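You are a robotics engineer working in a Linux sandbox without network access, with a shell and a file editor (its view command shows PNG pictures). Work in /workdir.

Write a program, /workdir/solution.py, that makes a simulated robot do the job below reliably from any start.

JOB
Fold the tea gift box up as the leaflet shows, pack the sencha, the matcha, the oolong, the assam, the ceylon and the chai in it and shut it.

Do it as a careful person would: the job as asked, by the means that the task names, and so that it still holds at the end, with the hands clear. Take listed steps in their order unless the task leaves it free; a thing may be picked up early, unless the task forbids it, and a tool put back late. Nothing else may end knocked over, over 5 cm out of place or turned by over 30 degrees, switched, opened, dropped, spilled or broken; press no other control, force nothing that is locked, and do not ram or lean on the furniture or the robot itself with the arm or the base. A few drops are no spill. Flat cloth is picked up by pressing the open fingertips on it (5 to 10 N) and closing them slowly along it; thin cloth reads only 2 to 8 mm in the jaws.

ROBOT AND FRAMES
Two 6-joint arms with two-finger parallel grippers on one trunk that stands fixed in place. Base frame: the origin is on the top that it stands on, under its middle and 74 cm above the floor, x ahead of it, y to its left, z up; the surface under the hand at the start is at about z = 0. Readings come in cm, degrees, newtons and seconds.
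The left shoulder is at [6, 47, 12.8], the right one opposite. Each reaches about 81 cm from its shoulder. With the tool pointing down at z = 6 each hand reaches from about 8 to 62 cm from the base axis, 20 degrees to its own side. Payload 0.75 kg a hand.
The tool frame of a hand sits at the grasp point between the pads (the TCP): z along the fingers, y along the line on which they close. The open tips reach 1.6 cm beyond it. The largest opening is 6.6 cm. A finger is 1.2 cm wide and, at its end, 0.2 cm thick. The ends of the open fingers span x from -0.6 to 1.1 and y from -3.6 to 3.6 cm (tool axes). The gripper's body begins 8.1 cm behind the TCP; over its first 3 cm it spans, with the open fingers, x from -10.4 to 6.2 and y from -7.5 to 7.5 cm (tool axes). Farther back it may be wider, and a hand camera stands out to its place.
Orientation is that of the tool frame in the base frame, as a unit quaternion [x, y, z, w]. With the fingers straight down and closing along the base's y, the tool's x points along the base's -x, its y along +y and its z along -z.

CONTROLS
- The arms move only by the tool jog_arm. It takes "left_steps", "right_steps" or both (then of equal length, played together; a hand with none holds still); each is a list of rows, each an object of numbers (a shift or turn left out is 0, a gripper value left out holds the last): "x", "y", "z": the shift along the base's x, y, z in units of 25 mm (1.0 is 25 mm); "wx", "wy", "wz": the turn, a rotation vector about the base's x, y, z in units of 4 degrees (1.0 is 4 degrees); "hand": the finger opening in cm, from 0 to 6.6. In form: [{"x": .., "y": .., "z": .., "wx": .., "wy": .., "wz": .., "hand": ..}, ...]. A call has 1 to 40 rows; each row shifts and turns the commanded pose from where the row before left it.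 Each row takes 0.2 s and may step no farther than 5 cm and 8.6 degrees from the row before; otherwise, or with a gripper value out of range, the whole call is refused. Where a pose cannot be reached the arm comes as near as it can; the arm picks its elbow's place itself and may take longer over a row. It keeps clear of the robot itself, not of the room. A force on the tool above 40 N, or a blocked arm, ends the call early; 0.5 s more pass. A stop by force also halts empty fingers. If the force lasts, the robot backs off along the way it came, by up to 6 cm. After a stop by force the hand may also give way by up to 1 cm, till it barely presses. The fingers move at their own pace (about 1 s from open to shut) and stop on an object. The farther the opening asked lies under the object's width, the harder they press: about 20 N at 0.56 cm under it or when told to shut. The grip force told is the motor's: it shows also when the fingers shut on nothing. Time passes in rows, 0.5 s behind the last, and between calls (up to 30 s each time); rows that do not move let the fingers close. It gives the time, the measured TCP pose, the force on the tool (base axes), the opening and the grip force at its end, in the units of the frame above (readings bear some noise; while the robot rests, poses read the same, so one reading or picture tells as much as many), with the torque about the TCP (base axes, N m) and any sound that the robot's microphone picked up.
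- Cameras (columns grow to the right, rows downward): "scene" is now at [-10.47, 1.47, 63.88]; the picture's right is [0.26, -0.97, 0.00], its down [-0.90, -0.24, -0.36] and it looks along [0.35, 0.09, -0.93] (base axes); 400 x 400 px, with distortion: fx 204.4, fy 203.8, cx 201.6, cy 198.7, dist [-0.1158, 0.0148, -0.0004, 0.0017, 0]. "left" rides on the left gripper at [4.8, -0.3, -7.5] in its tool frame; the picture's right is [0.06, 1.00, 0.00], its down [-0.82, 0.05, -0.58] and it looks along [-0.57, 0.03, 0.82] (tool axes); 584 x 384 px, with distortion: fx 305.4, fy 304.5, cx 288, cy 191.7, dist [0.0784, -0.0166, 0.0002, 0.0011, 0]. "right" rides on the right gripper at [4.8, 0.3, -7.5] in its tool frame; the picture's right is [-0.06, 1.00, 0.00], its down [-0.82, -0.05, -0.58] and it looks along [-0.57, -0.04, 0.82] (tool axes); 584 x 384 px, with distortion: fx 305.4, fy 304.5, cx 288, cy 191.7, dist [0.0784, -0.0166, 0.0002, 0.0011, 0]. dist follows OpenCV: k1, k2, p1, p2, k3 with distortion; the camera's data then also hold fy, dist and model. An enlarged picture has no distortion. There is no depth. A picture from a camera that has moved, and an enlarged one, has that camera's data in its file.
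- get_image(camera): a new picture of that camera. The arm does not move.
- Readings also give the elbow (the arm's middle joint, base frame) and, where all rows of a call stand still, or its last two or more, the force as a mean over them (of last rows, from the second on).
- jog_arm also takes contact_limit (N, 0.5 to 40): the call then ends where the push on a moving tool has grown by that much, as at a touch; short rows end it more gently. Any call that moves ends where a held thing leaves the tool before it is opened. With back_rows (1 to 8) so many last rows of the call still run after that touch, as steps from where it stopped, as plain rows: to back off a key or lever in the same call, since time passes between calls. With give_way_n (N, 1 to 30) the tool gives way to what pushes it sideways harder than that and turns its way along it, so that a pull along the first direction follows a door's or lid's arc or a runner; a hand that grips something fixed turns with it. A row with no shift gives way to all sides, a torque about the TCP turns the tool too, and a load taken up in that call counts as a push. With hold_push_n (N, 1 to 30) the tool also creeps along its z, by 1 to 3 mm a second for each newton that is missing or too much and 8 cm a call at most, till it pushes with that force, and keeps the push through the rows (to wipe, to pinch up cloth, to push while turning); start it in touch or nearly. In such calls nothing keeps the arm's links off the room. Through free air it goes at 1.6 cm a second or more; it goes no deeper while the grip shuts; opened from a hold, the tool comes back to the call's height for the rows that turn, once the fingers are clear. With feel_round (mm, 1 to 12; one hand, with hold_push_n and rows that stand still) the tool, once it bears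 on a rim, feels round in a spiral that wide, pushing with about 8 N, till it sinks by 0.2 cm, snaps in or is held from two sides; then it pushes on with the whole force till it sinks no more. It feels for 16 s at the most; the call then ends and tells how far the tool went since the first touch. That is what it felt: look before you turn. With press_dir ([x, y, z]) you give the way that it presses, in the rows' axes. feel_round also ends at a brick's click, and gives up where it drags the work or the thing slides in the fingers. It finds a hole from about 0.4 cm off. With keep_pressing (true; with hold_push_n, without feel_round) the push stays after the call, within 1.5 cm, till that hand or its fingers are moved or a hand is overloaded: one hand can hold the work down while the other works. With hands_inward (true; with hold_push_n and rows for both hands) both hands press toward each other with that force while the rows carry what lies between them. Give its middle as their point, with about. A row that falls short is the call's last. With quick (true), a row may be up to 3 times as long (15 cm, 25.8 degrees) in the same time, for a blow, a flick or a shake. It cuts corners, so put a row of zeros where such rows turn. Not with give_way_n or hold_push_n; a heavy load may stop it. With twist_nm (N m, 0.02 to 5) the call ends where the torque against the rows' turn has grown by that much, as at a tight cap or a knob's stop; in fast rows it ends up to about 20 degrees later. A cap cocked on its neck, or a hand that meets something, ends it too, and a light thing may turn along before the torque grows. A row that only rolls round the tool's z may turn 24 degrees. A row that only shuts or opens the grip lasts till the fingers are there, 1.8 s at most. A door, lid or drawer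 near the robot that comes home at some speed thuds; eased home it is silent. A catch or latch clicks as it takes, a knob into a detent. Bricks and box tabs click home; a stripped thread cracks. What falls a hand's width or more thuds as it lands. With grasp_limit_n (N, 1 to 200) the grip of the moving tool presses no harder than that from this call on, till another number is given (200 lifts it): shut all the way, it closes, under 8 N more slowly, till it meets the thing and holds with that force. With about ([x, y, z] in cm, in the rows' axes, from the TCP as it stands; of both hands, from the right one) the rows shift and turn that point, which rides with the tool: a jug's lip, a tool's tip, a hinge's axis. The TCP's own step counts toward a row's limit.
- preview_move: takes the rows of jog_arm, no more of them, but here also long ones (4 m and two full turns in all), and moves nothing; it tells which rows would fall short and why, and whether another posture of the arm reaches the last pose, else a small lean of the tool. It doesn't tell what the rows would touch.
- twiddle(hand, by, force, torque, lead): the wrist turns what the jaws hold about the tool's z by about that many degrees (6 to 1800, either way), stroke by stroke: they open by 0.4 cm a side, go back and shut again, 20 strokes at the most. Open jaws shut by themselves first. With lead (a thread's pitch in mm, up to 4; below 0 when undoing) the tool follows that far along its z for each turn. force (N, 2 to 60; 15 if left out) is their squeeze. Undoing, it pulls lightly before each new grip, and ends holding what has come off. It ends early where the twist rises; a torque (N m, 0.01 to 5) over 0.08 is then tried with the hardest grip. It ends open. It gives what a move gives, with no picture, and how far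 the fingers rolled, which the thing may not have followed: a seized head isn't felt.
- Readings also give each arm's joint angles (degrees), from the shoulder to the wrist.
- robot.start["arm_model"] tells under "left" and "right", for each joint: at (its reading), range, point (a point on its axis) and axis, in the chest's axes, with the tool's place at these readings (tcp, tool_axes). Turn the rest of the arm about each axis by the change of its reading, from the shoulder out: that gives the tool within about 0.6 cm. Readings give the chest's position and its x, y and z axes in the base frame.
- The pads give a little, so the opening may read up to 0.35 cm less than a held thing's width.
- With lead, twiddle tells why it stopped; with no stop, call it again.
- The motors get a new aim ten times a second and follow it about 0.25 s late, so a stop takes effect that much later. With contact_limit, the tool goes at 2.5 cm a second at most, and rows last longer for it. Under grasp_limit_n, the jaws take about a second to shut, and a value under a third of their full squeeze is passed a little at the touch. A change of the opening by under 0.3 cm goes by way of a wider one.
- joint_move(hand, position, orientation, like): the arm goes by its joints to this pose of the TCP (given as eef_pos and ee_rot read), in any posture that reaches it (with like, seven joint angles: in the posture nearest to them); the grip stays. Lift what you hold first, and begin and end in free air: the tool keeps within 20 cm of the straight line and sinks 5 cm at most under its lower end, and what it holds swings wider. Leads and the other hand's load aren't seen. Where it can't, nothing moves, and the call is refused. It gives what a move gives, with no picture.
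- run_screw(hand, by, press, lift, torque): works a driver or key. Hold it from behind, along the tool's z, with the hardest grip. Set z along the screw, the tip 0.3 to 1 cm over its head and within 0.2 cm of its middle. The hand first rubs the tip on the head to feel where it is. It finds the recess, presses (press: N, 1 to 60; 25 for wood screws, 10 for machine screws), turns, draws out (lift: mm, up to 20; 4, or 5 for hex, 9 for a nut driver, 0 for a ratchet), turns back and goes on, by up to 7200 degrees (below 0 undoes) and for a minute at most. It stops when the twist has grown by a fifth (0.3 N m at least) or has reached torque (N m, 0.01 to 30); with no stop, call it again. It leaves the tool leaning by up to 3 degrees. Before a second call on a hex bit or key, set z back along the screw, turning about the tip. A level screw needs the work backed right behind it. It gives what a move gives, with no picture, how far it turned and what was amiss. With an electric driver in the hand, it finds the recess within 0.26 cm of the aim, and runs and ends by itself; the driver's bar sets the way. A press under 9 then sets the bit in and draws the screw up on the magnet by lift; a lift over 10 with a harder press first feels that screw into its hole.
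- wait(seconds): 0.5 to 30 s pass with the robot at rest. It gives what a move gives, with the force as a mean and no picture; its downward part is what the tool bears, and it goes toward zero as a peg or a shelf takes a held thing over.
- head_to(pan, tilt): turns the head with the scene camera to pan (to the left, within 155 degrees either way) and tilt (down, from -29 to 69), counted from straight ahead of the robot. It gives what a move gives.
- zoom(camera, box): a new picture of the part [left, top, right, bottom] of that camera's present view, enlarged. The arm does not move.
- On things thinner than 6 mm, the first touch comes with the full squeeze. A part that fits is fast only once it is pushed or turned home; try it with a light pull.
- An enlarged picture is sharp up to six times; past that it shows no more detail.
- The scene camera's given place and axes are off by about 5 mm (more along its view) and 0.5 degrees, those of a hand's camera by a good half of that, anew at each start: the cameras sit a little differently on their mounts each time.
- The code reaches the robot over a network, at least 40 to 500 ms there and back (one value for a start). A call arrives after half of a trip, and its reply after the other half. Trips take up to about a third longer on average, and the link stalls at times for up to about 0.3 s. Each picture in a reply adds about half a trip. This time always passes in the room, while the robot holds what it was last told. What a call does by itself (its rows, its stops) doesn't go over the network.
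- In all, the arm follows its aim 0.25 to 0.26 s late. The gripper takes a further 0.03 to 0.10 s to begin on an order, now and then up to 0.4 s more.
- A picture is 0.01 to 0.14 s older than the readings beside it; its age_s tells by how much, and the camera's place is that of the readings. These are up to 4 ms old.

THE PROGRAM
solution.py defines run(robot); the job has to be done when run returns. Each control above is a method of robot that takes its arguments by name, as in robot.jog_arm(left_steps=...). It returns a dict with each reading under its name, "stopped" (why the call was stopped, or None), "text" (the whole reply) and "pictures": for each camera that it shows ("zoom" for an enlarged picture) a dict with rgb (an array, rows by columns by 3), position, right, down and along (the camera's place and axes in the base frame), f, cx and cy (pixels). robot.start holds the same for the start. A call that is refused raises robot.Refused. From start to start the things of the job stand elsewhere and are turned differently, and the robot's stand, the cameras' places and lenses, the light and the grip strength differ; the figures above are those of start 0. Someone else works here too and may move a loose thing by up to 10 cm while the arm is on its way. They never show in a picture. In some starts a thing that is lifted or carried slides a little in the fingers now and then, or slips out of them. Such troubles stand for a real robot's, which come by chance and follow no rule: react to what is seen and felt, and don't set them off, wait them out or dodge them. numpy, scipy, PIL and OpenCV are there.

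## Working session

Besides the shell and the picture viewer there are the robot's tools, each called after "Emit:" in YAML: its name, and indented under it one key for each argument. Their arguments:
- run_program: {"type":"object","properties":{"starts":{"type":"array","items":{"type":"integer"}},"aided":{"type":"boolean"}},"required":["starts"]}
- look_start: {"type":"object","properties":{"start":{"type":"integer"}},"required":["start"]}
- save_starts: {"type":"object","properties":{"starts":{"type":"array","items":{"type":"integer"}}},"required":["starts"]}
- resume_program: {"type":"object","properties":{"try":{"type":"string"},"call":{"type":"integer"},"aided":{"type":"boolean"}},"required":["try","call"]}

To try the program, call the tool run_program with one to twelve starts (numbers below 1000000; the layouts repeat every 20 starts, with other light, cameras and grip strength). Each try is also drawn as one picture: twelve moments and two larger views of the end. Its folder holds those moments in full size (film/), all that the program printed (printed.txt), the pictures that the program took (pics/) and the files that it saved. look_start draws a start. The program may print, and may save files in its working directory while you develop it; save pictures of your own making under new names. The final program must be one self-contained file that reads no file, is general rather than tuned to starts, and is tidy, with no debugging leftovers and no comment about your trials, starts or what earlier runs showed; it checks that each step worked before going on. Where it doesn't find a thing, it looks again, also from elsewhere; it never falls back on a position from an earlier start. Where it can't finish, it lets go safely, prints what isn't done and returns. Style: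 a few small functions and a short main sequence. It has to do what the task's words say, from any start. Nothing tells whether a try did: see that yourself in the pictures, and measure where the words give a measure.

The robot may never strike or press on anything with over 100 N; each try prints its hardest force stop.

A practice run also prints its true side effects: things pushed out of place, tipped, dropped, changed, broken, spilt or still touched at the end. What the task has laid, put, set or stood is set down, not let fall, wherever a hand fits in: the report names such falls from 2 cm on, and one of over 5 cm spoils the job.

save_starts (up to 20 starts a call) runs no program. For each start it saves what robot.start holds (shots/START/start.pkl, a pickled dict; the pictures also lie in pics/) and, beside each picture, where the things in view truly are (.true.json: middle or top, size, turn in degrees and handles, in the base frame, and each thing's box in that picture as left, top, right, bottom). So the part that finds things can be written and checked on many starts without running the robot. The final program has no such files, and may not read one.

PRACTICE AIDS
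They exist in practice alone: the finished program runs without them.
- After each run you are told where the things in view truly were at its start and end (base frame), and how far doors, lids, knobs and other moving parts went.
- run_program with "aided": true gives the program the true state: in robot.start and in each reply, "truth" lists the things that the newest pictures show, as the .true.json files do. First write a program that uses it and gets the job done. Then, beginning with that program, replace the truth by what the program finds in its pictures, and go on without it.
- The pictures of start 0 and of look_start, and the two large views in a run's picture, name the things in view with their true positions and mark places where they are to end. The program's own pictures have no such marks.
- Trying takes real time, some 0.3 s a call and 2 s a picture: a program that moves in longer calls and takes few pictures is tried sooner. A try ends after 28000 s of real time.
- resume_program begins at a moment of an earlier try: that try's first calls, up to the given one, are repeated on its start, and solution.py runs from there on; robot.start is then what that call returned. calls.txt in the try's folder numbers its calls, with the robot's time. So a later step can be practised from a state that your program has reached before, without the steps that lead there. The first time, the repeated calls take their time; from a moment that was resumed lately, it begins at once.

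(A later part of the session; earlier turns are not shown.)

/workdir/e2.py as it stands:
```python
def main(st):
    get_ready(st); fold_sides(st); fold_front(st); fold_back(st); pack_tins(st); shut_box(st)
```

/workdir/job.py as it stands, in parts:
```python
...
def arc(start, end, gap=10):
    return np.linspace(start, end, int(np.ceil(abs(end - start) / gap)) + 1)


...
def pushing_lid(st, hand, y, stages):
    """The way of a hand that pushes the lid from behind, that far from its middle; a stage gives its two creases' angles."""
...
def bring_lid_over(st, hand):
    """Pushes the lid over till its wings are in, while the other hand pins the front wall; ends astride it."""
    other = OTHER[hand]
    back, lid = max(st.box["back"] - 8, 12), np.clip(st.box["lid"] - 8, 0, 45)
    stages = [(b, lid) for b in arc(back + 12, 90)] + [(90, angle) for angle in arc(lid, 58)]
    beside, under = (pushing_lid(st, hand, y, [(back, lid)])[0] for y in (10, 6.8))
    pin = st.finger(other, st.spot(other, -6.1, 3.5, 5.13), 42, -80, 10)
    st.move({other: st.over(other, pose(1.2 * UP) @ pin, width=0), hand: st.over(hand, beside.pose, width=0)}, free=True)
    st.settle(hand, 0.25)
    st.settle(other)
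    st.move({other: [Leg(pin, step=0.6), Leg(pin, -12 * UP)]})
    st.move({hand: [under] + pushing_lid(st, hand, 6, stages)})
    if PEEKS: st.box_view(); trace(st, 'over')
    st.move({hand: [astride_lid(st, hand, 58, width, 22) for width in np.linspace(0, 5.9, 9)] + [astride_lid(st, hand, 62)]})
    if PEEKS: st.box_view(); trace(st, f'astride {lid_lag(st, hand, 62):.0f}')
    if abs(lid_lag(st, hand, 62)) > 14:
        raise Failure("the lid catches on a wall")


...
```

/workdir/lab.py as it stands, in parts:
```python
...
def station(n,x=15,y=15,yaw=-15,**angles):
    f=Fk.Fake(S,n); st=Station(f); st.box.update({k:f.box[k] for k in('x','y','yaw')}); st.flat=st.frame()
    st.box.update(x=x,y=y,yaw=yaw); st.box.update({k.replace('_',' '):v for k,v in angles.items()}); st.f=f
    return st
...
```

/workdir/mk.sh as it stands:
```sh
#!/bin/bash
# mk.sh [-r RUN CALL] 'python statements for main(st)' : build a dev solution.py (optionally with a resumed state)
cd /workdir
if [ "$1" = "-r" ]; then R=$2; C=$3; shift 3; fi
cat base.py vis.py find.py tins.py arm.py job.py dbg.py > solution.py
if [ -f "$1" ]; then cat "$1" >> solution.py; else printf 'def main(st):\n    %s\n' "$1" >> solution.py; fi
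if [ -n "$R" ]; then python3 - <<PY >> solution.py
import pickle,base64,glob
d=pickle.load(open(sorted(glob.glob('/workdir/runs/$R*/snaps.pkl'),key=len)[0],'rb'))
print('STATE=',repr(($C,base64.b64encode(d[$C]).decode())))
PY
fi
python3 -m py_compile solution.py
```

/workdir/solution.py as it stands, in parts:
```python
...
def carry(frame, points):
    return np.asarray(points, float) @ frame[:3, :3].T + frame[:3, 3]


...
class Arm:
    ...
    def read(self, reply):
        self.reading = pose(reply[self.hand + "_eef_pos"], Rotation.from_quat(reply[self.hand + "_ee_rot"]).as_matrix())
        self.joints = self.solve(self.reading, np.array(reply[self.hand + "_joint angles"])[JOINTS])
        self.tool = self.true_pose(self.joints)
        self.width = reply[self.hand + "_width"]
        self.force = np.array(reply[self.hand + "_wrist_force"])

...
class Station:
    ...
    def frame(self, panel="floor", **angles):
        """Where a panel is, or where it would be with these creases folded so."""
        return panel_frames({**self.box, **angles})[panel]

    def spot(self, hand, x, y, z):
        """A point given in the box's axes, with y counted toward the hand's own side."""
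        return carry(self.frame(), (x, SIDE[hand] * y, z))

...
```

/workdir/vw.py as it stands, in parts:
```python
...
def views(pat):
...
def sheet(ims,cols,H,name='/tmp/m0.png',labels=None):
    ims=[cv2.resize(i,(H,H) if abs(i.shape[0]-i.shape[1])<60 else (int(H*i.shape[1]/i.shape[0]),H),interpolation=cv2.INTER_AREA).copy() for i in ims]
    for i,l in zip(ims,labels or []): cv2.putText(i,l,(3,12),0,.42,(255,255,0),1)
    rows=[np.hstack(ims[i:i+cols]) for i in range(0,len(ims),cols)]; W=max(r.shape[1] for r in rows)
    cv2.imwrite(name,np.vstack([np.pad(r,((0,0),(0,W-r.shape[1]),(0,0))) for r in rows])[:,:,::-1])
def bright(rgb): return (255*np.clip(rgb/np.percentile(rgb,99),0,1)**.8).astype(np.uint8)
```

```bash
cd /workdir; cat runs/064_start0/log.txt | cut -c1-260; ls runs/064_start0 runs/064_start0/film; tail -5 runs/064_start0/calls.txt
```

```text
== shut_lid right #253
#254 607s  l -6.0,3.9,6.2 e 0.1,0.4,-0.1 F 2,4,2 | r 18.1,-9.6,0.2 e 0.3,0.4,0.3 F 0,-3,7 | x=12.6 y=8.5 yaw=-3 rim=87 RW=98 LFE=90 front=89 inner=92 LS=89 RFE=90
#255 608s  r 18.1,-9.6,0.2 e 0.3,0.4,0.4 F -1,0,8 | 
#256 609s  r 18.0,-9.7,0.1 e 0.2,0.3,0.3 F 2,2,9 | 
#257 610s  l -6.0,3.8,6.2 e 0.1,0.3,-0.1 F 1,3,0 | 
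#258 611s  l -6.0,3.7,6.3 e 0.1,0.2,-0.1 F -0,1,0 | 
#259 613s  l -6.4,3.7,4.8 e -0.3,0.2,-0.3 F -0,-0,5 | 
  STOP stopped in row 4 (right hand): the force on the tool passed its limit at 40 N (the readings are from after the stop); the commanded pose is now the me
#260 615s  r 18.5,-8.5,0.1 e 0.0,0.0,0.0 F -0,1,1 | 
!! shut_lid right: a move was stopped
FAILURE a move was stopped
runs/064_start0:
calls.txt
film
film.png
log.txt
pics
printed.txt
snaps.pkl
solution.py
views.pkl

runs/064_start0/film:
00_0s.png
01_23s.png
02_49s.png
03_85s.png
04_113s.png
05_149s.png
06_193s.png
07_239s.png
08_304s.png
09_409s.png
10_508s.png
11_615s.png
256 609.2 s jog_arm
257 610.3 s jog_arm
258 611.4 s jog_arm
259 613.3 s jog_arm
260 614.9 s jog_arm
```

```bash
cd /workdir && python3 - <<'E'
def sub(f,a,b,n=1):
    s=open(f).read(); assert s.count(a)>=1,(f,a); open(f,'w').write(s.replace(a,b) if n==0 else s.replace(a,b,n))
sub('job.py','''    back, lid = max(st.box["back"] - 8, 12), np.clip(st.box["lid"] - 8, 0, 45)
    stages = [(b, lid) for b in arc(back + 12, 90)]''','''    back, lid = max(st.box["back"] - 8, 16), np.clip(st.box["lid"] - 8, 0, 45)
    stages = [(b, lid) for b in arc(back + 9, 90)]''')
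sub('job.py','st.spot(other, -6.1, 3.5, 5.13)','st.spot(other, -5.8, 3.5, 5.13)')
E
./mk.sh e2.py; cat lab.py | head -30; python3 - <<'E'
import sys; sys.path.insert(0,'/workdir')
from lab import *
import solution as S
st=station(4); st.box.update(x=13.4,y=10,yaw=-5)
for b in (12,14,16,18,25):
    p=S.pushing_lid(st,'right',6.8,[(b,0)])[0].pose; print(b,S.carry(np.linalg.inv(st.frame()),S.carry(p,S.TIP)))
E
```

```text
"""offline pose lab: from lab import *; st=station(1)"""
import sys,os; sys.path.insert(0,'/workdir'); os.makedirs('/tmp/f',exist_ok=True)
import solution as S, fake as Fk
from solution import *
os.chdir('/tmp/f')
def station(n,x=15,y=15,yaw=-15,**angles):
    f=Fk.Fake(S,n); st=Station(f); st.box.update({k:f.box[k] for k in('x','y','yaw')}); st.flat=st.frame()
    st.box.update(x=x,y=y,yaw=yaw); st.box.update({k.replace('_',' '):v for k,v in angles.items()}); st.f=f
    return st
def info(st,h,T,seed=None):
    a=st.arms[h]; q=a.joints if seed is None else seed
    if seed is None:
        v=T[:2,3]-a.points[0][:2]; az=np.degrees(np.arctan2(v[1],v[0])); best=None
        for q6 in(-120,0,120):
            q=a.solve(T,np.array([-a.side*az,0,100,0,80,q6])); e=np.abs(between(a.chain(q)[0],T)).max()+abs(q[3])/1e3
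            if best is None or e<best[0]: best=(e,q)
        q=best[1]
    q=a.solve(T,q); e=np.abs(between(a.chain(q)[0],T)).max()
    P=carry(T,Fk.cloud(2)); t=np.clip(P[:,2]/60,0,1); pole=(np.hypot(P[:,0]+14*t,P[:,1])-np.where(P[:,2]<3,4.5,2.5)).min()
    B=carry(np.linalg.inv(st.flat),P); m=(np.abs(B[:,1])<21)&(B[:,2]<27); leaf=((26.5-B[m,0])*.81+B[m,2]*.59).min(initial=99)
    return f"q {fm(q,0)} err {e:.1f} pole {pole:.1f} leaf {leaf:.1f} tcp {fm(T[:3,3],1)}"
12 [17.81 -6.8  -0.19]
14 [17.82 -6.8   0.2 ]
16 [17.81 -6.8   0.6 ]
18 [17.78 -6.8   1.  ]
25 [17.57 -6.8   2.41]
```

```bash
cd /workdir && sed -i 's/max(st.box\["back"\] - 8, 16), np.clip/max(st.box["back"] - 8, 17), np.clip/' job.py && ./mk.sh -r 063_start0 253 'shut_lid(st,"right"); st.box_view(); trace(st,"end"); st.robot.wait(seconds=5); st.box_view(); trace(st,"end")'
```

```text
(no output)
```

Emit:
resume_program:
  try: "063_start0"
  call: 253
  aided: true

```text
start 0: the program ran to its end; ended at 658 s after 26 calls; force stops 0; side effects: tea box front is still touched; picture: runs/065_start0/film.png
truly, at the start (base frame, cm): tea gift box middle [16.6, 12.4, 0.2], turned -92.0 degrees; sencha middle [3.8, 29.4, 1.0], turned -82.0 degrees; tea gift box inside top [16.7, 12.4, 0.3], turned -92.0 degrees; matcha middle [5.5, -12.2, 1.0], turned -81.0 degrees; oolong middle [11.9, 30.7, 1.0], turned -87.0 degrees; assam middle [12.4, -15.6, 1.0], turned -68.0 degrees; ceylon middle [22.6, 30.3, 1.0], turned -87.0 degrees; chai middle [21.3, -9.7, 1.0], turned -67.0 degrees; tea gift box left back ear middle [25.7, 22.5, 0.2], turned to 0.0 degrees (shut 90.0, open 0.0); tea gift box left lid wing middle [34.4, 21.2, 0.2], turned to 0.0 degrees (shut 90.0, open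 0.0); orange t-shirt middle [41.0, 52.3, 2.2], its own corners (two of the hem, then the upper outer ends) [[38.7, 57.3, 0.3], [41.6, 51.9, 0.2], [34.8, 49.1, 0.1], [52.5, 56.7, 0.2]], the middle of its top edge [44.5, 47.8, 0.2], 22% lying open; tea gift box left side middle [16.9, 22.8, 0.2], turned to -0.0 degrees (shut 90.0, open 0.0); tea gift box back wall middle [25.5, 12.1, 0.2], turned to 0.0 degrees (shut 90.0, open 0.0); tea gift box lid middle [33.9, 11.8, 0.2], turned to 0.0 degrees (shut 90.0, open 0.0); tea gift box left front ear middle [7.7, 23.0, 0.2], turned to -0.0 degrees (shut 90.0, open 0.0); tea gift box lid flap middle [41.8, 11.6, 0.2], turned to -0.1 degrees (shut 90.0, open 0.0)
truly, at the end (base frame, cm): tea gift box middle [12.6, 8.3, 0.2], turned -96.0 degrees; sencha middle [11.0, 13.4, 1.3], turned -82.0 degrees; tea gift box inside top [12.8, 8.3, 0.3], turned -96.0 degrees; matcha middle [10.0, 4.2, 1.3], turned -79.0 degrees; oolong middle [15.6, 12.5, 1.3], turned -93.0 degrees; assam middle [14.6, 3.8, 1.3], turned -76.0 degrees; ceylon middle [10.5, 9.0, 1.3], turned -89.0 degrees; chai middle [15.3, 7.7, 1.3], turned -70.0 degrees; tea gift box left lid wing middle [20.3, 15.0, 9.7], turned to 97.8 degrees (shut 90.0, open 0.0); tea gift box left side middle [13.5, 16.4, 2.4], turned to 89.0 degrees (shut 90.0, open 0.0); tea gift box left back ear middle [19.6, 13.2, 2.4], turned to 88.6 degrees (shut 90.0, open 0.0); tea gift box right lid wing middle [18.7, 0.1, 9.7], turned to 97.8 degrees (shut 90.0, open 0.0); orange t-shirt middle [41.0, 52.3, 2.2], its own corners (two of the hem, then the upper outer ends) [[38.7, 57.3, 0.3], [41.6, 51.9, 0.2], [34.8, 49.1, 0.1], [52.5, 56.7, 0.2]], the middle of its top edge [44.5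, 47.8, 0.2], 22% lying open; tea gift box lid flap middle [18.5, 7.6, 16.5], turned to 58.4 degrees (shut 90.0, open 0.0); tea gift box lid middle [21.1, 7.4, 9.7], turned to 48.5 degrees (shut 90.0, open 0.0); tea gift box right back ear middle [18.4, 2.0, 2.4], turned to 88.6 degrees (shut 90.0, open 0.0)
truly, parts that move: tea gift box left back ear turns from 90 (shut) to 0 (open) degrees: 0 at the start, 0 to 90.7 on the way, 88.6 at the end; tea gift box left lid wing turns from 90 (shut) to 0 (open) degrees: 0 at the start, 0 to 98.1 on the way, 97.8 at the end; tea gift box left side turns from 90 (shut) to 0 (open) degrees: -0 at the start, -0 to 89 on the way, 89 at the end; tea gift box back wall turns from 90 (shut) to 0 (open) degrees: 0 at the start, 0 to 90.6 on the way, 83.9 at the end; tea gift box lid turns from 90 (shut) to 0 (open) degrees: 0 at the start, -0.4 to 85 on the way, 48.5 at the end; tea gift box left front ear turns from 90 (shut) to 0 (open) degrees: -0 at the start, -0 to -0 on the way, -0 at the end; tea gift box lid flap turns from 90 (shut) to 0 (open) degrees: -0.1 at the start, -0.1 to 82.1 on the way, 58.4 at the end; tea gift box right lid wing turns from 90 (shut) to 0 (open) degrees: 97.8 at the start, 97.8 to 97.8 on the way, 97.8 at the end
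```

```bash
cd /workdir; cat runs/065_start0/log.txt | cut -c1-220; python3 - <<'E'
from vw import *
V=views('065_start0'); sheet([bright(v['rgb']) for v in V],4,380,labels=[f"#{v['n']}" for v in V])
E
```

```text
== shut_lid right #253
#254 607s  l -5.7,3.8,6.2 e 0.1,0.3,-0.1 F 2,4,1 | r 18.1,-9.7,1.1 e 0.3,0.3,0.3 F 1,0,2 | x=12.6 y=8.5 yaw=-3 RW=98 rim=87 front=89 inner=92 LS=89 flap=74 RBE=86
#255 608s  r 17.9,-9.8,0.8 e 0.1,0.2,-0.0 F 1,2,0 | 
#256 609s  l -5.7,3.7,6.2 e 0.1,0.2,-0.2 F -1,1,0 | 
#257 610s  l -5.7,3.6,6.2 e 0.1,0.1,-0.1 F -1,-1,-1 | 
#258 612s  l -6.1,3.7,5.0 e -0.3,0.2,-0.2 F 0,-1,7 | 
#259 620s  r 0.1,-6.2,9.2 e 0.3,-0.2,-0.3 F -0,-7,0 | y=8.7 yaw=-2 lid=58 LW=98 RS=89
#260 620s over l -6.3,3.7,4.9 e -0.5,0.2,-0.2 F -2,0,8 | r 0.1,-6.2,9.2 e 0.3,-0.2,-0.3 F -0,-7,0 | 
#261 625s  r 5.0,-1.7,5.5 e 0.4,-0.2,0.3 F -4,-7,2 w5.9 | back=90 lid=56 RBE=90
#262 625s astride 5 l -6.1,3.7,4.9 e -0.3,0.2,-0.2 F -1,0,8 | r 5.0,-1.7,5.5 e 0.4,-0.2,0.3 F -4,-7,2 w5.9 | 
#263 629s  l -7.1,1.0,10.9 e -0.0,-0.0,0.5 F 2,5,-0 | LBE=91
#264 630s  l -7.1,0.9,10.8 e 0.0,-0.1,0.4 F 1,2,0 | 
#265 631s  l -7.1,0.9,10.6 e 0.0,-0.1,0.3 F 0,3,2 | 
#266 632s  r 4.8,-1.7,4.7 e 0.2,-0.2,-0.3 F 6,9,-1 w5.9 | lid=67
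#267 632s before flap l -7.0,0.9,10.6 e 0.1,-0.1,0.2 F 1,2,1 | r 4.8,-1.7,4.7 e 0.2,-0.2,-0.3 F 6,9,-1 w5.9 | 
#268 635s  l -4.9,1.0,7.8 e -0.8,0.0,-0.2 F -6,-3,1 | x=12.8 yaw=-3 flap=82 back=85 lid=75 LBE=89
#269 635s flap pushed l -4.9,1.0,7.8 e -0.8,0.0,-0.2 F -6,-3,1 | r 5.1,-1.9,4.6 e 0.5,-0.4,-0.4 F 6,7,-1 w5.9 | 
#270 638s  l -5.7,0.7,5.9 e -0.8,-0.3,0.4 F -5,-1,10 | r 5.3,-1.8,4.9 e 1.1,-0.3,0.5 F 6,2,7 w6.0 | flap=80 lid=78
#271 639s  l -5.9,1.1,5.8 e -0.1,0.1,-0.0 F 3,4,0 | r 5.3,-1.6,5.1 e 1.1,-0.1,0.9 F 6,3,10 w5.9 | 
#272 641s  l -8.5,1.5,8.7 e -0.1,0.0,-0.1 F 0,-1,-4 | r 4.8,-1.6,4.9 e 0.6,-0.1,0.7 F 1,0,3 w5.9 | back=91 flap=71
#273 641s tucked l -8.5,1.5,8.7 e -0.1,0.0,-0.1 F 0,-1,-4 | r 4.8,-1.6,4.9 e 0.6,-0.1,0.7 F 1,0,3 w5.9 | 
#274 645s  r 4.8,-1.6,4.5 e 0.6,-0.1,0.7 F 2,-2,18 w6.0 | lid=85 flap=38
#275 647s  r 4.4,-1.9,7.3 e 0.2,-0.4,-0.5 F 0,1,-4 w5.9 | x=12.6 yaw=-4 lid=67 flap=58 back=84
#276 650s  l 11.0,26.3,12.4 e 0.4,0.3,0.4 F -3,0,-2 | r 13.1,-32.2,12.3 e -0.0,-0.2,0.3 F 4,4,-0 w5.9 | y=8.3 yaw=-6 lid=48 RBE=89
#277 650s end l 11.0,26.3,12.4 e 0.4,0.3,0.4 F -3,0,-2 | r 13.1,-32.2,12.3 e -0.0,-0.2,0.3 F 4,4,-0 w5.9 | 
#279 657s end l 11.0,26.3,12.4 e 0.4,0.3,0.4 F -3,0,-2 | r 13.1,-32.2,12.3 e -0.0,-0.2,0.3 F 4,4,-0 w5.9 | 
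DONE
```

View /tmp/m0.png

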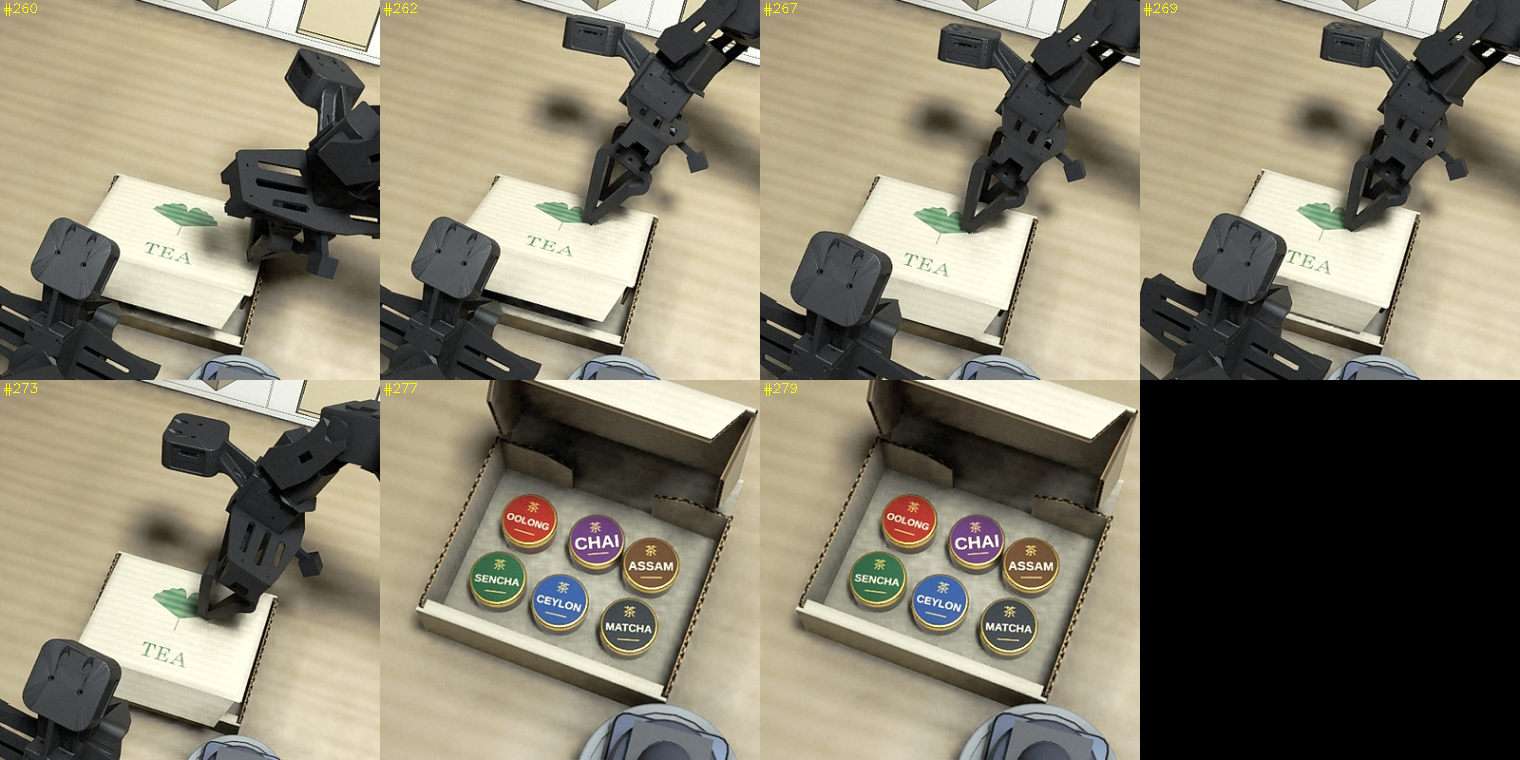

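```bash
cd /workdir; ls; wc -l base.py vis.py find.py tins.py arm.py job.py dbg.py; cat mk.sh
```

```text
__pycache__
arm.py
base.py
cal.pkl
dbg.py
e1.py
e2.py
e3.py
e4.py
fake.py
find.py
finger.pkl
job.py
lab.py
log.txt
mk.sh
mont.py
old
pics
runs
sec.py
shots
solution.py
start0
summ.py
tins.py
tools.py
vis.py
vw.py
   51 base.py
  220 vis.py
   21 find.py
   42 tins.py
  284 arm.py
  638 job.py
  131 dbg.py
 1387 total
#!/bin/bash
# mk.sh [-r RUN CALL] 'python statements for main(st)' : build a dev solution.py (optionally with a resumed state)
cd /workdir
if [ "$1" = "-r" ]; then R=$2; C=$3; shift 3; fi
cat base.py vis.py find.py tins.py arm.py job.py dbg.py > solution.py
if [ -f "$1" ]; then cat "$1" >> solution.py; else printf 'def main(st):\n    %s\n' "$1" >> solution.py; fi
if [ -n "$R" ]; then python3 - <<PY >> solution.py
import pickle,base64,glob
d=pickle.load(open(sorted(glob.glob('/workdir/runs/$R*/snaps.pkl'),key=len)[0],'rb'))
print('STATE=',repr(($C,base64.b64encode(d[$C]).decode())))
PY
fi
python3 -m py_compile solution.py
```

```bash
cd /workdir; cat base.py arm.py
```

```text
import re
from collections import namedtuple
from contextlib import suppress

import cv2
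import numpy as np
from scipy.linalg import block_diag
from scipy.ndimage import gaussian_filter1d, map_coordinates, maximum_filter1d
from scipy.optimize import least_squares, linear_sum_assignment
from scipy.spatial.transform import Rotation

SIDE = {"left": 1, "right": -1}
UP = np.array([0.0, 0.0, 1.0])

# ---------------------------------------------------------------- geometry


def unit(v):
    return np.asarray(v, float) / np.linalg.norm(v)


def turn(axis, degrees):
    return cv2.Rodrigues(unit(axis) * np.radians(degrees))[0]


def pose(position, axes=np.eye(3)):
    frame = np.eye(4)
    frame[:3, :3], frame[:3, 3] = axes, position
    return frame


def turn_about(point, axis, degrees):
    axes = turn(axis, degrees)
    return pose(point - axes @ point, axes)


def carry(frame, points):
    return np.asarray(points, float) @ frame[:3, :3].T + frame[:3, 3]


def nudge(six, pivot):
    """A shift (cm) and a turn (rotation vector, degrees) about the pivot."""
    axes = cv2.Rodrigues(np.radians(six[3:]))[0]
    return pose(six[:3] + pivot - axes @ pivot, axes)


def between(start, end):
    """The shift and turn that take one pose to another."""
    return np.r_[end[:3, 3] - start[:3, 3], Rotation.from_matrix(end[:3, :3] @ start[:3, :3].T).as_rotvec(degrees=True)]


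# ---------------------------------------------------------------- the arms

JOINTS = [0, 1, 3, 4, 5, 6]  # the third of the seven readings is no joint
LAG = np.array([0.2, 0.55, 0.55, 0.4, 0.45, 0.25])  # degrees that friction keeps each joint behind its aim
STIFFNESS = np.array([1.2, 4.5, 4.5, 2.0, 3.0, 1.0])  # N m per degree
PLAY = np.diag([0.08, 0.08, 0.08, 0.4, 0.4, 0.3]) ** 2  # how far the hand strays from its calibration
TIP = np.array([0.39, 0.0, 1.56])  # the middle of the shut fingers' end, in the tool frame
OPEN = 6.6
MAST_BERTH = 12.0  # how far a passing hand keeps from the trunk

# A stretch of a hand's way: the tool's true pose at its end, its push there (N), cm a row, the jaws' opening.
Leg = namedtuple("Leg", "pose push step width", defaults=(np.zeros(3), 4.0, None))


class Failure(Exception):
    """A step of the job can't be done."""


def as_row(step):
    return dict(zip(("x", "y", "z", "wx", "wy", "wz"), (step / [2.5, 2.5, 2.5, 4, 4, 4]).tolist()))


def finger_edges(width):
    """Points on the fingers' outlines as the hand camera sees them, the edges' directions and the finger's side."""
    lines = [((0.88, 0, 1.55), (-0.1, 0, 1.57)), ((-0.1, 0, 1.57), (-1.6, 0.41, -2.5)),
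             ((1.49, 1.51, -1.5), (0.88, 0.2, 1.55))]
    rows = [(((1 - t) * a + t * b + (0, width / 2, 0)) * (1, s, 1), (b - a) * (1, s, 1), s)
            for s in (1, -1) for a, b in np.array(lines) for t in np.linspace(0.15, 0.85, 10)]
    return map(np.array, zip(*rows))


def camera_mount(view, tool, width):
    """The hand camera's place in the tool frame, found from where the fingers show."""
    mount = np.linalg.inv(tool) @ view.place
    points, along, side = finger_edges(width)
    shift = np.zeros(3)
    for reach in (25, 10, 4):
        at, on, *moved = (view.pixels(points + d, pose(shift) @ mount) for d in (0, 0.01 * along, *(-0.01 * np.eye(3))))
        normal = (on - at) @ [[0, 1], [-1, 0]] * side[:, None]
        normal /= np.linalg.norm(normal, axis=1, keepdims=True)
        steps = np.arange(-reach, reach + 1)
        light = sample(view.light, at[:, None] + steps[None, :, None] * normal[:, None])
        rise = np.maximum(np.diff(light), 0) * (light[:, :-1] < 0.5)
        peak = rise * (np.abs(np.arange(2 * reach) - rise.argmax(1)[:, None]) <= 2)
        off = peak @ (steps[:-1] + 0.5) / (peak.sum(1) + 1e-9)
        slopes = np.stack([((m - at) * normal).sum(1) / 0.01 for m in moved], 1)
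        good = peak.sum(1) > 0.1
        shift += least_squares(lambda d: np.r_[(slopes @ d - off)[good], (shift + d) / 0.3], np.zeros(3), loss="cauchy").x
    return pose(shift) @ mount


class Arm:
    """One arm: where its hand truly is, and which aims take it along a way."""

    def __init__(self, hand, start):
        self.hand, self.side = hand, SIDE[hand]
        model = start["arm_model"][hand]
        self.zero, self.range, self.axes, self.points = (
            np.array(model[k], float)[JOINTS] for k in ("at", "range", "axis", "point"))
        self.points += start["chest position"]
        self.range[2, 0] = 15  # the elbow is never quite stretched
        self.home = pose(np.add(model["tcp"], start["chest position"]),
                         Rotation.from_matrix(np.transpose(model["tool_axes"])).as_matrix())
        self.bias = np.zeros(9)  # of the six joints and of the arm's foot
        self.bias_spread = np.diag([1.2, 1.2, 1.2, 2.5, 2, 2.5, 0.9, 0.9, 0.3]) ** 2
        self.stray = np.zeros(6)
        self.sag = np.array([0, -0.5, -0.45, 0, -0.15, 0])  # degrees that its weight takes each joint off its aim
        self.read(start)
        self.restart()
        self.mount = camera_mount(View(start["pictures"][hand]), self.reading, self.width)

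    def chain(self, joints):
        """The tool's pose at these joint angles, and how each joint shifts and turns it (per degree)."""
        frame, axes, points = np.eye(4), [], []
        for axis, point, angle in zip(self.axes, self.points, joints - self.zero):
            axes.append(frame[:3, :3] @ axis)
            points.append(carry(frame, point))
            frame = frame @ turn_about(point, axis, angle)
        tool = frame @ self.home
        return tool, np.hstack([np.radians(np.cross(axes, tool[:3, 3] - points)), axes]).T

    def solve(self, target, joints):
        """The joint angles near the given ones that put the tool at the target."""
        weight = np.array([1, 1, 1, 0.3, 0.3, 0.3])
        for _ in range(40):
            tool, slopes = self.chain(joints)
            miss, slopes = between(tool, target) * weight, slopes * weight[:, None]
            if np.abs(miss).max() < 0.004:
                break
            step = np.linalg.solve(slopes.T @ slopes + 2e-4 * np.eye(6), slopes.T @ miss)
            joints = np.clip(joints + step / max(1, np.abs(step).max() / 15), *self.range.T)
        return joints

    def true_pose(self, joints):
        tool = pose(self.bias[6:]) @ self.chain(joints + self.bias[:6])[0]
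        return nudge(self.stray, tool[:3, 3]) @ tool

    def joints_for(self, target, joints):
        target = pose(-self.bias[6:]) @ nudge(-self.stray, target[:3, 3]) @ target
        return self.solve(target, joints + self.bias[:6]) - self.bias[:6]

    def read(self, reply):
        self.reading = pose(reply[self.hand + "_eef_pos"], Rotation.from_quat(reply[self.hand + "_ee_rot"]).as_matrix())
        self.joints = self.solve(self.reading, np.array(reply[self.hand + "_joint angles"])[JOINTS])
        self.tool = self.true_pose(self.joints)
        self.width = reply[self.hand + "_width"]
        self.force = np.array(reply[self.hand + "_wrist_force"])

    def row(self, leg):
        """The row that takes the tool to the end of a short leg, in spite of friction."""
        wish = self.joints_for(leg.pose, self.wish)
        lean = np.degrees(self.chain(wish)[1][:3].T @ leg.push) / 100 / STIFFNESS
        self.drag = np.clip(self.drag + (wish + lean - self.wish - self.lean) / 0.12, -1, 1)
        self.wish, self.lean, self.goal, self.push = wish, lean, leg.pose, leg.push
        step = between(self.aim, self.chain(wish + lean + LAG * self.drag + self.sag)[0])
        step /= max(1, np.linalg.norm(step[:3]) / 4.9, np.linalg.norm(step[3:]) / 8.5)
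        self.aim = nudge(step, self.aim[:3, 3]) @ self.aim
        return as_row(step) if leg.width is None else as_row(step) | {"hand": float(leg.width)}

    def divide(self, way):
        """The way in legs of one row each."""
        legs = [Leg(self.goal, self.push)]
        for leg in way:
            start, push = legs[-1][:2]
            span = between(start, leg.pose)
            count = max(np.linalg.norm(span[:3]) / leg.step, np.linalg.norm(span[3:]) / 7,
                        np.linalg.norm(leg.push - push) / 7, 0.01)
            legs += [leg._replace(pose=nudge(span * t, start[:3, 3]) @ start, push=push + t * (leg.push - push))
                     for t in np.linspace(0, 1, int(np.ceil(count)) + 1)[1:]]
        return legs[1:]

    def restart(self):
        """Goes on from where the arm stands."""
        self.aim, self.goal, self.wish = self.reading, self.tool, self.joints
        self.push, self.lean, self.drag = np.zeros(3), np.zeros(6), np.zeros(6)

    def learn_sag(self):
        """After a move through free air: aims off by what the joints fell short."""
        self.sag = np.clip(self.sag + 0.5 * np.clip(self.wish - self.joints, -0.6, 0.6), -1.5, 1.5)

    def tip(self, offset=0.0):
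        return carry(self.tool, TIP + (0, offset, 0))


def hand_pose(tip, pointing, closing, offset=0.0):
    """The tool's pose with the fingers' end (or a point `offset` beside it) at `tip`."""
    z = unit(pointing)
    y = unit(closing - z * np.dot(closing, z))
    axes = np.column_stack([np.cross(y, z), y, z])
    return pose(tip - axes @ (TIP + (0, offset, 0)), axes)


class Station:
    """The robot with its two arms, and what is known of the box."""

    def __init__(self, robot):
        self.robot = robot
        self.arms = {hand: Arm(hand, robot.start) for hand in SIDE}
        self.overview = View(robot.start["pictures"]["scene"])
        self.scene_shift = np.eye(4)
        self.clicks = 0
        self.box = {name: 0.0 for name in NAMES[1:]}

    def take(self, reply):
        self.clicks += str(reply.get("heard")).count("click")
        for arm in self.arms.values():
            arm.read(reply)
        return reply

    def frame(self, panel="floor", **angles):
        """Where a panel is, or where it would be with these creases folded so."""
        return panel_frames({**self.box, **angles})[panel]

    def spot(self, hand, x, y, z):
        """A point given in the box's axes, with y counted toward the hand's own side."""
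        return carry(self.frame(), (x, SIDE[hand] * y, z))

    def finger(self, hand, tip, tilt, swing, twist=None, offset=0.0):
        """The hand's pose with its fingers' end at `tip`.

        It leans by `tilt` toward its own side, turned by `swing` toward the lid. The jaws' line is turned
        by `twist` in the same way; `offset` picks a point on it, outward from the middle."""
        s = SIDE[hand]
        lean, jaws = (turn(UP, self.box["yaw"] - s * a)[:, 1] for a in (swing, swing if twist is None else twist))
        pointing = -UP * np.cos(np.radians(tilt)) - s * lean * np.sin(np.radians(tilt))
        return hand_pose(tip, pointing, jaws, s * offset)

    def over(self, hand, target, height=7.0, width=None):
        """A way up, across at that height and down to the target."""
        def raised(at):
            return pose(UP * max(0.0, height + 3.3 * abs(at[2, 1]) - carry(at, TIP)[2])) @ at

        if np.abs(between(self.arms[hand].goal, target)).max() < 1:
            return [Leg(target, width=width)]
        start, end = raised(self.arms[hand].goal), raised(target)
        half_way = nudge(between(start, end) / 2, start[:3, 3]) @ start
        if start[:3, 0] @ end[:3, 0] < -0.6:  # the wrist turns the way round that it can
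            half_way = self.finger(hand, carry(half_way, TIP), 0, 0, 90)
        half_way[0, 3] = max(half_way[0, 3], np.sqrt(max(0, MAST_BERTH ** 2 - half_way[1, 3] ** 2)))
        return [Leg(start), Leg(half_way), Leg(end, width=width), Leg(target, step=3)]

    def move(self, ways, free=False, laden=False):
        """Takes hands along their ways, side by side. With `free` they end in free air."""
        todo = {hand: self.arms[hand].divide(way) for hand, way in ways.items() if way}
        while todo:
            done = min(40, max(map(len, todo.values())))
            reply = self.take(self.robot.jog_arm(**{
                hand + "_steps": [*map(self.arms[hand].row, legs[:done]), *[{"x": 0}] * (done - len(legs))]
                for hand, legs in todo.items()}))
            if reply["stopped"] or "out of reach" in reply["text"]:
                holds = {hand: [Leg(arm.goal, arm.push)] for hand, arm in self.arms.items() if hand not in todo and arm.push.any()}
                for arm in self.arms.values():
                    arm.restart()
                if laden or "left the tool" not in reply["text"]:
                    raise Failure("a move was stopped")
                done = int(re.search(r"row (\d+)", reply["text"])[1])  # a finger only lost its touch with the card
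                todo = {hand: legs[min(done, len(legs)) - 1:] for hand, legs in todo.items()} | holds
            else:
                todo = {hand: legs[done:] for hand, legs in todo.items() if legs[done:]}
        for hand in ways if free else ():
            self.arms[hand].learn_sag()

    def can_reach(self, hand, targets):
        arm = self.arms[hand]
        aims = [arm.aim] + [arm.chain(arm.joints_for(target, arm.wish) + arm.sag)[0] for target in targets]
        rows = [as_row(between(*pair)) for pair in zip(aims, aims[1:])]
        return "short" not in self.robot.preview_move(**{hand + "_steps": rows})["text"]

    def renew_aim(self, hand):
        """Tells a hand in free air its aim outright; a broken-off call leaves it in doubt."""
        aim = self.arms[hand].aim
        with suppress(self.robot.Refused):
            self.take(self.robot.joint_move(hand=hand, position=aim[:3, 3].tolist(),
                                            orientation=Rotation.from_matrix(aim[:3, :3]).as_quat().tolist(),
                                            like=np.insert(self.arms[hand].joints, 2, 0).tolist()))

    def settle(self, hand, within=0.12):
        """Corrects a hand that stands in free air till it is at its goal."""
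        arm = self.arms[hand]
        for _ in range(2):
            if np.linalg.norm(arm.tool[:3, 3] - arm.goal[:3, 3]) > within:
                self.move({hand: [Leg(arm.goal)]}, free=True)

    def hand_view(self, hand):
        arm = self.arms[hand]
        view = View(self.robot.get_image(camera=hand)["pictures"][hand])
        view.place = arm.tool @ arm.mount
        return view

    def scene_view(self, points):
        """An enlarged picture of the part of the scene that holds these points."""
        pixels = self.overview.pixels(points, self.scene_shift @ self.overview.place)
        middle, half = (pixels.max(0) + pixels.min(0)) / 2, np.ptp(pixels, axis=0).max() / 2 + 6
        box = np.clip(np.r_[middle - half, middle + half], 0, np.tile(self.overview.light.shape[::-1], 2))
        return View(self.robot.zoom(camera="scene", box=box.astype(int).tolist())["pictures"]["zoom"], self.scene_shift)

    def box_view(self):
        frames = panel_frames(self.box)
        return self.scene_view(np.vstack([carry(frames[n], np.pad(PANELS[n][3], ((0, 0), (0, 1)))) for n in NAMES]))

    def look(self, panels=(), moved=0.4):
        """Finds anew where the box lies and how far these panels are folded."""
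        loose = {"x": moved, "y": moved, "yaw": 4 * moved, **{name: 10.0 for name in panels}}
        self.box, _, quality, _ = fit_box(self.box_view(), self.box, loose)
        return quality

    def calibrate(self, hand):
        """Learns from the blank in the hand's picture how the arm truly stands."""
        arm = self.arms[hand]
        arm.stray = np.zeros(6)
        view = self.hand_view(hand)
        view.place = arm.true_pose(arm.joints) @ arm.mount
        tool = arm.true_pose(arm.joints)
        slopes = np.hstack([arm.chain(arm.joints)[1], np.eye(6)[:, :3]])
        spread = slopes @ arm.bias_spread @ slopes.T + PLAY
        _, shift, quality, left = fit_box(view, self.box, {}, spread, tool[:3, 3])
        seen = shift @ tool
        gain = arm.bias_spread @ slopes.T @ np.linalg.inv(spread)
        arm.bias += gain @ between(tool, seen)
        arm.bias_spread -= gain @ (spread - left) @ gain.T
        arm.stray = between(arm.true_pose(arm.joints), seen)
        arm.tool = seen
        arm.goal = arm.true_pose(arm.wish)
        return quality, between(tool, seen), arm.stray
```

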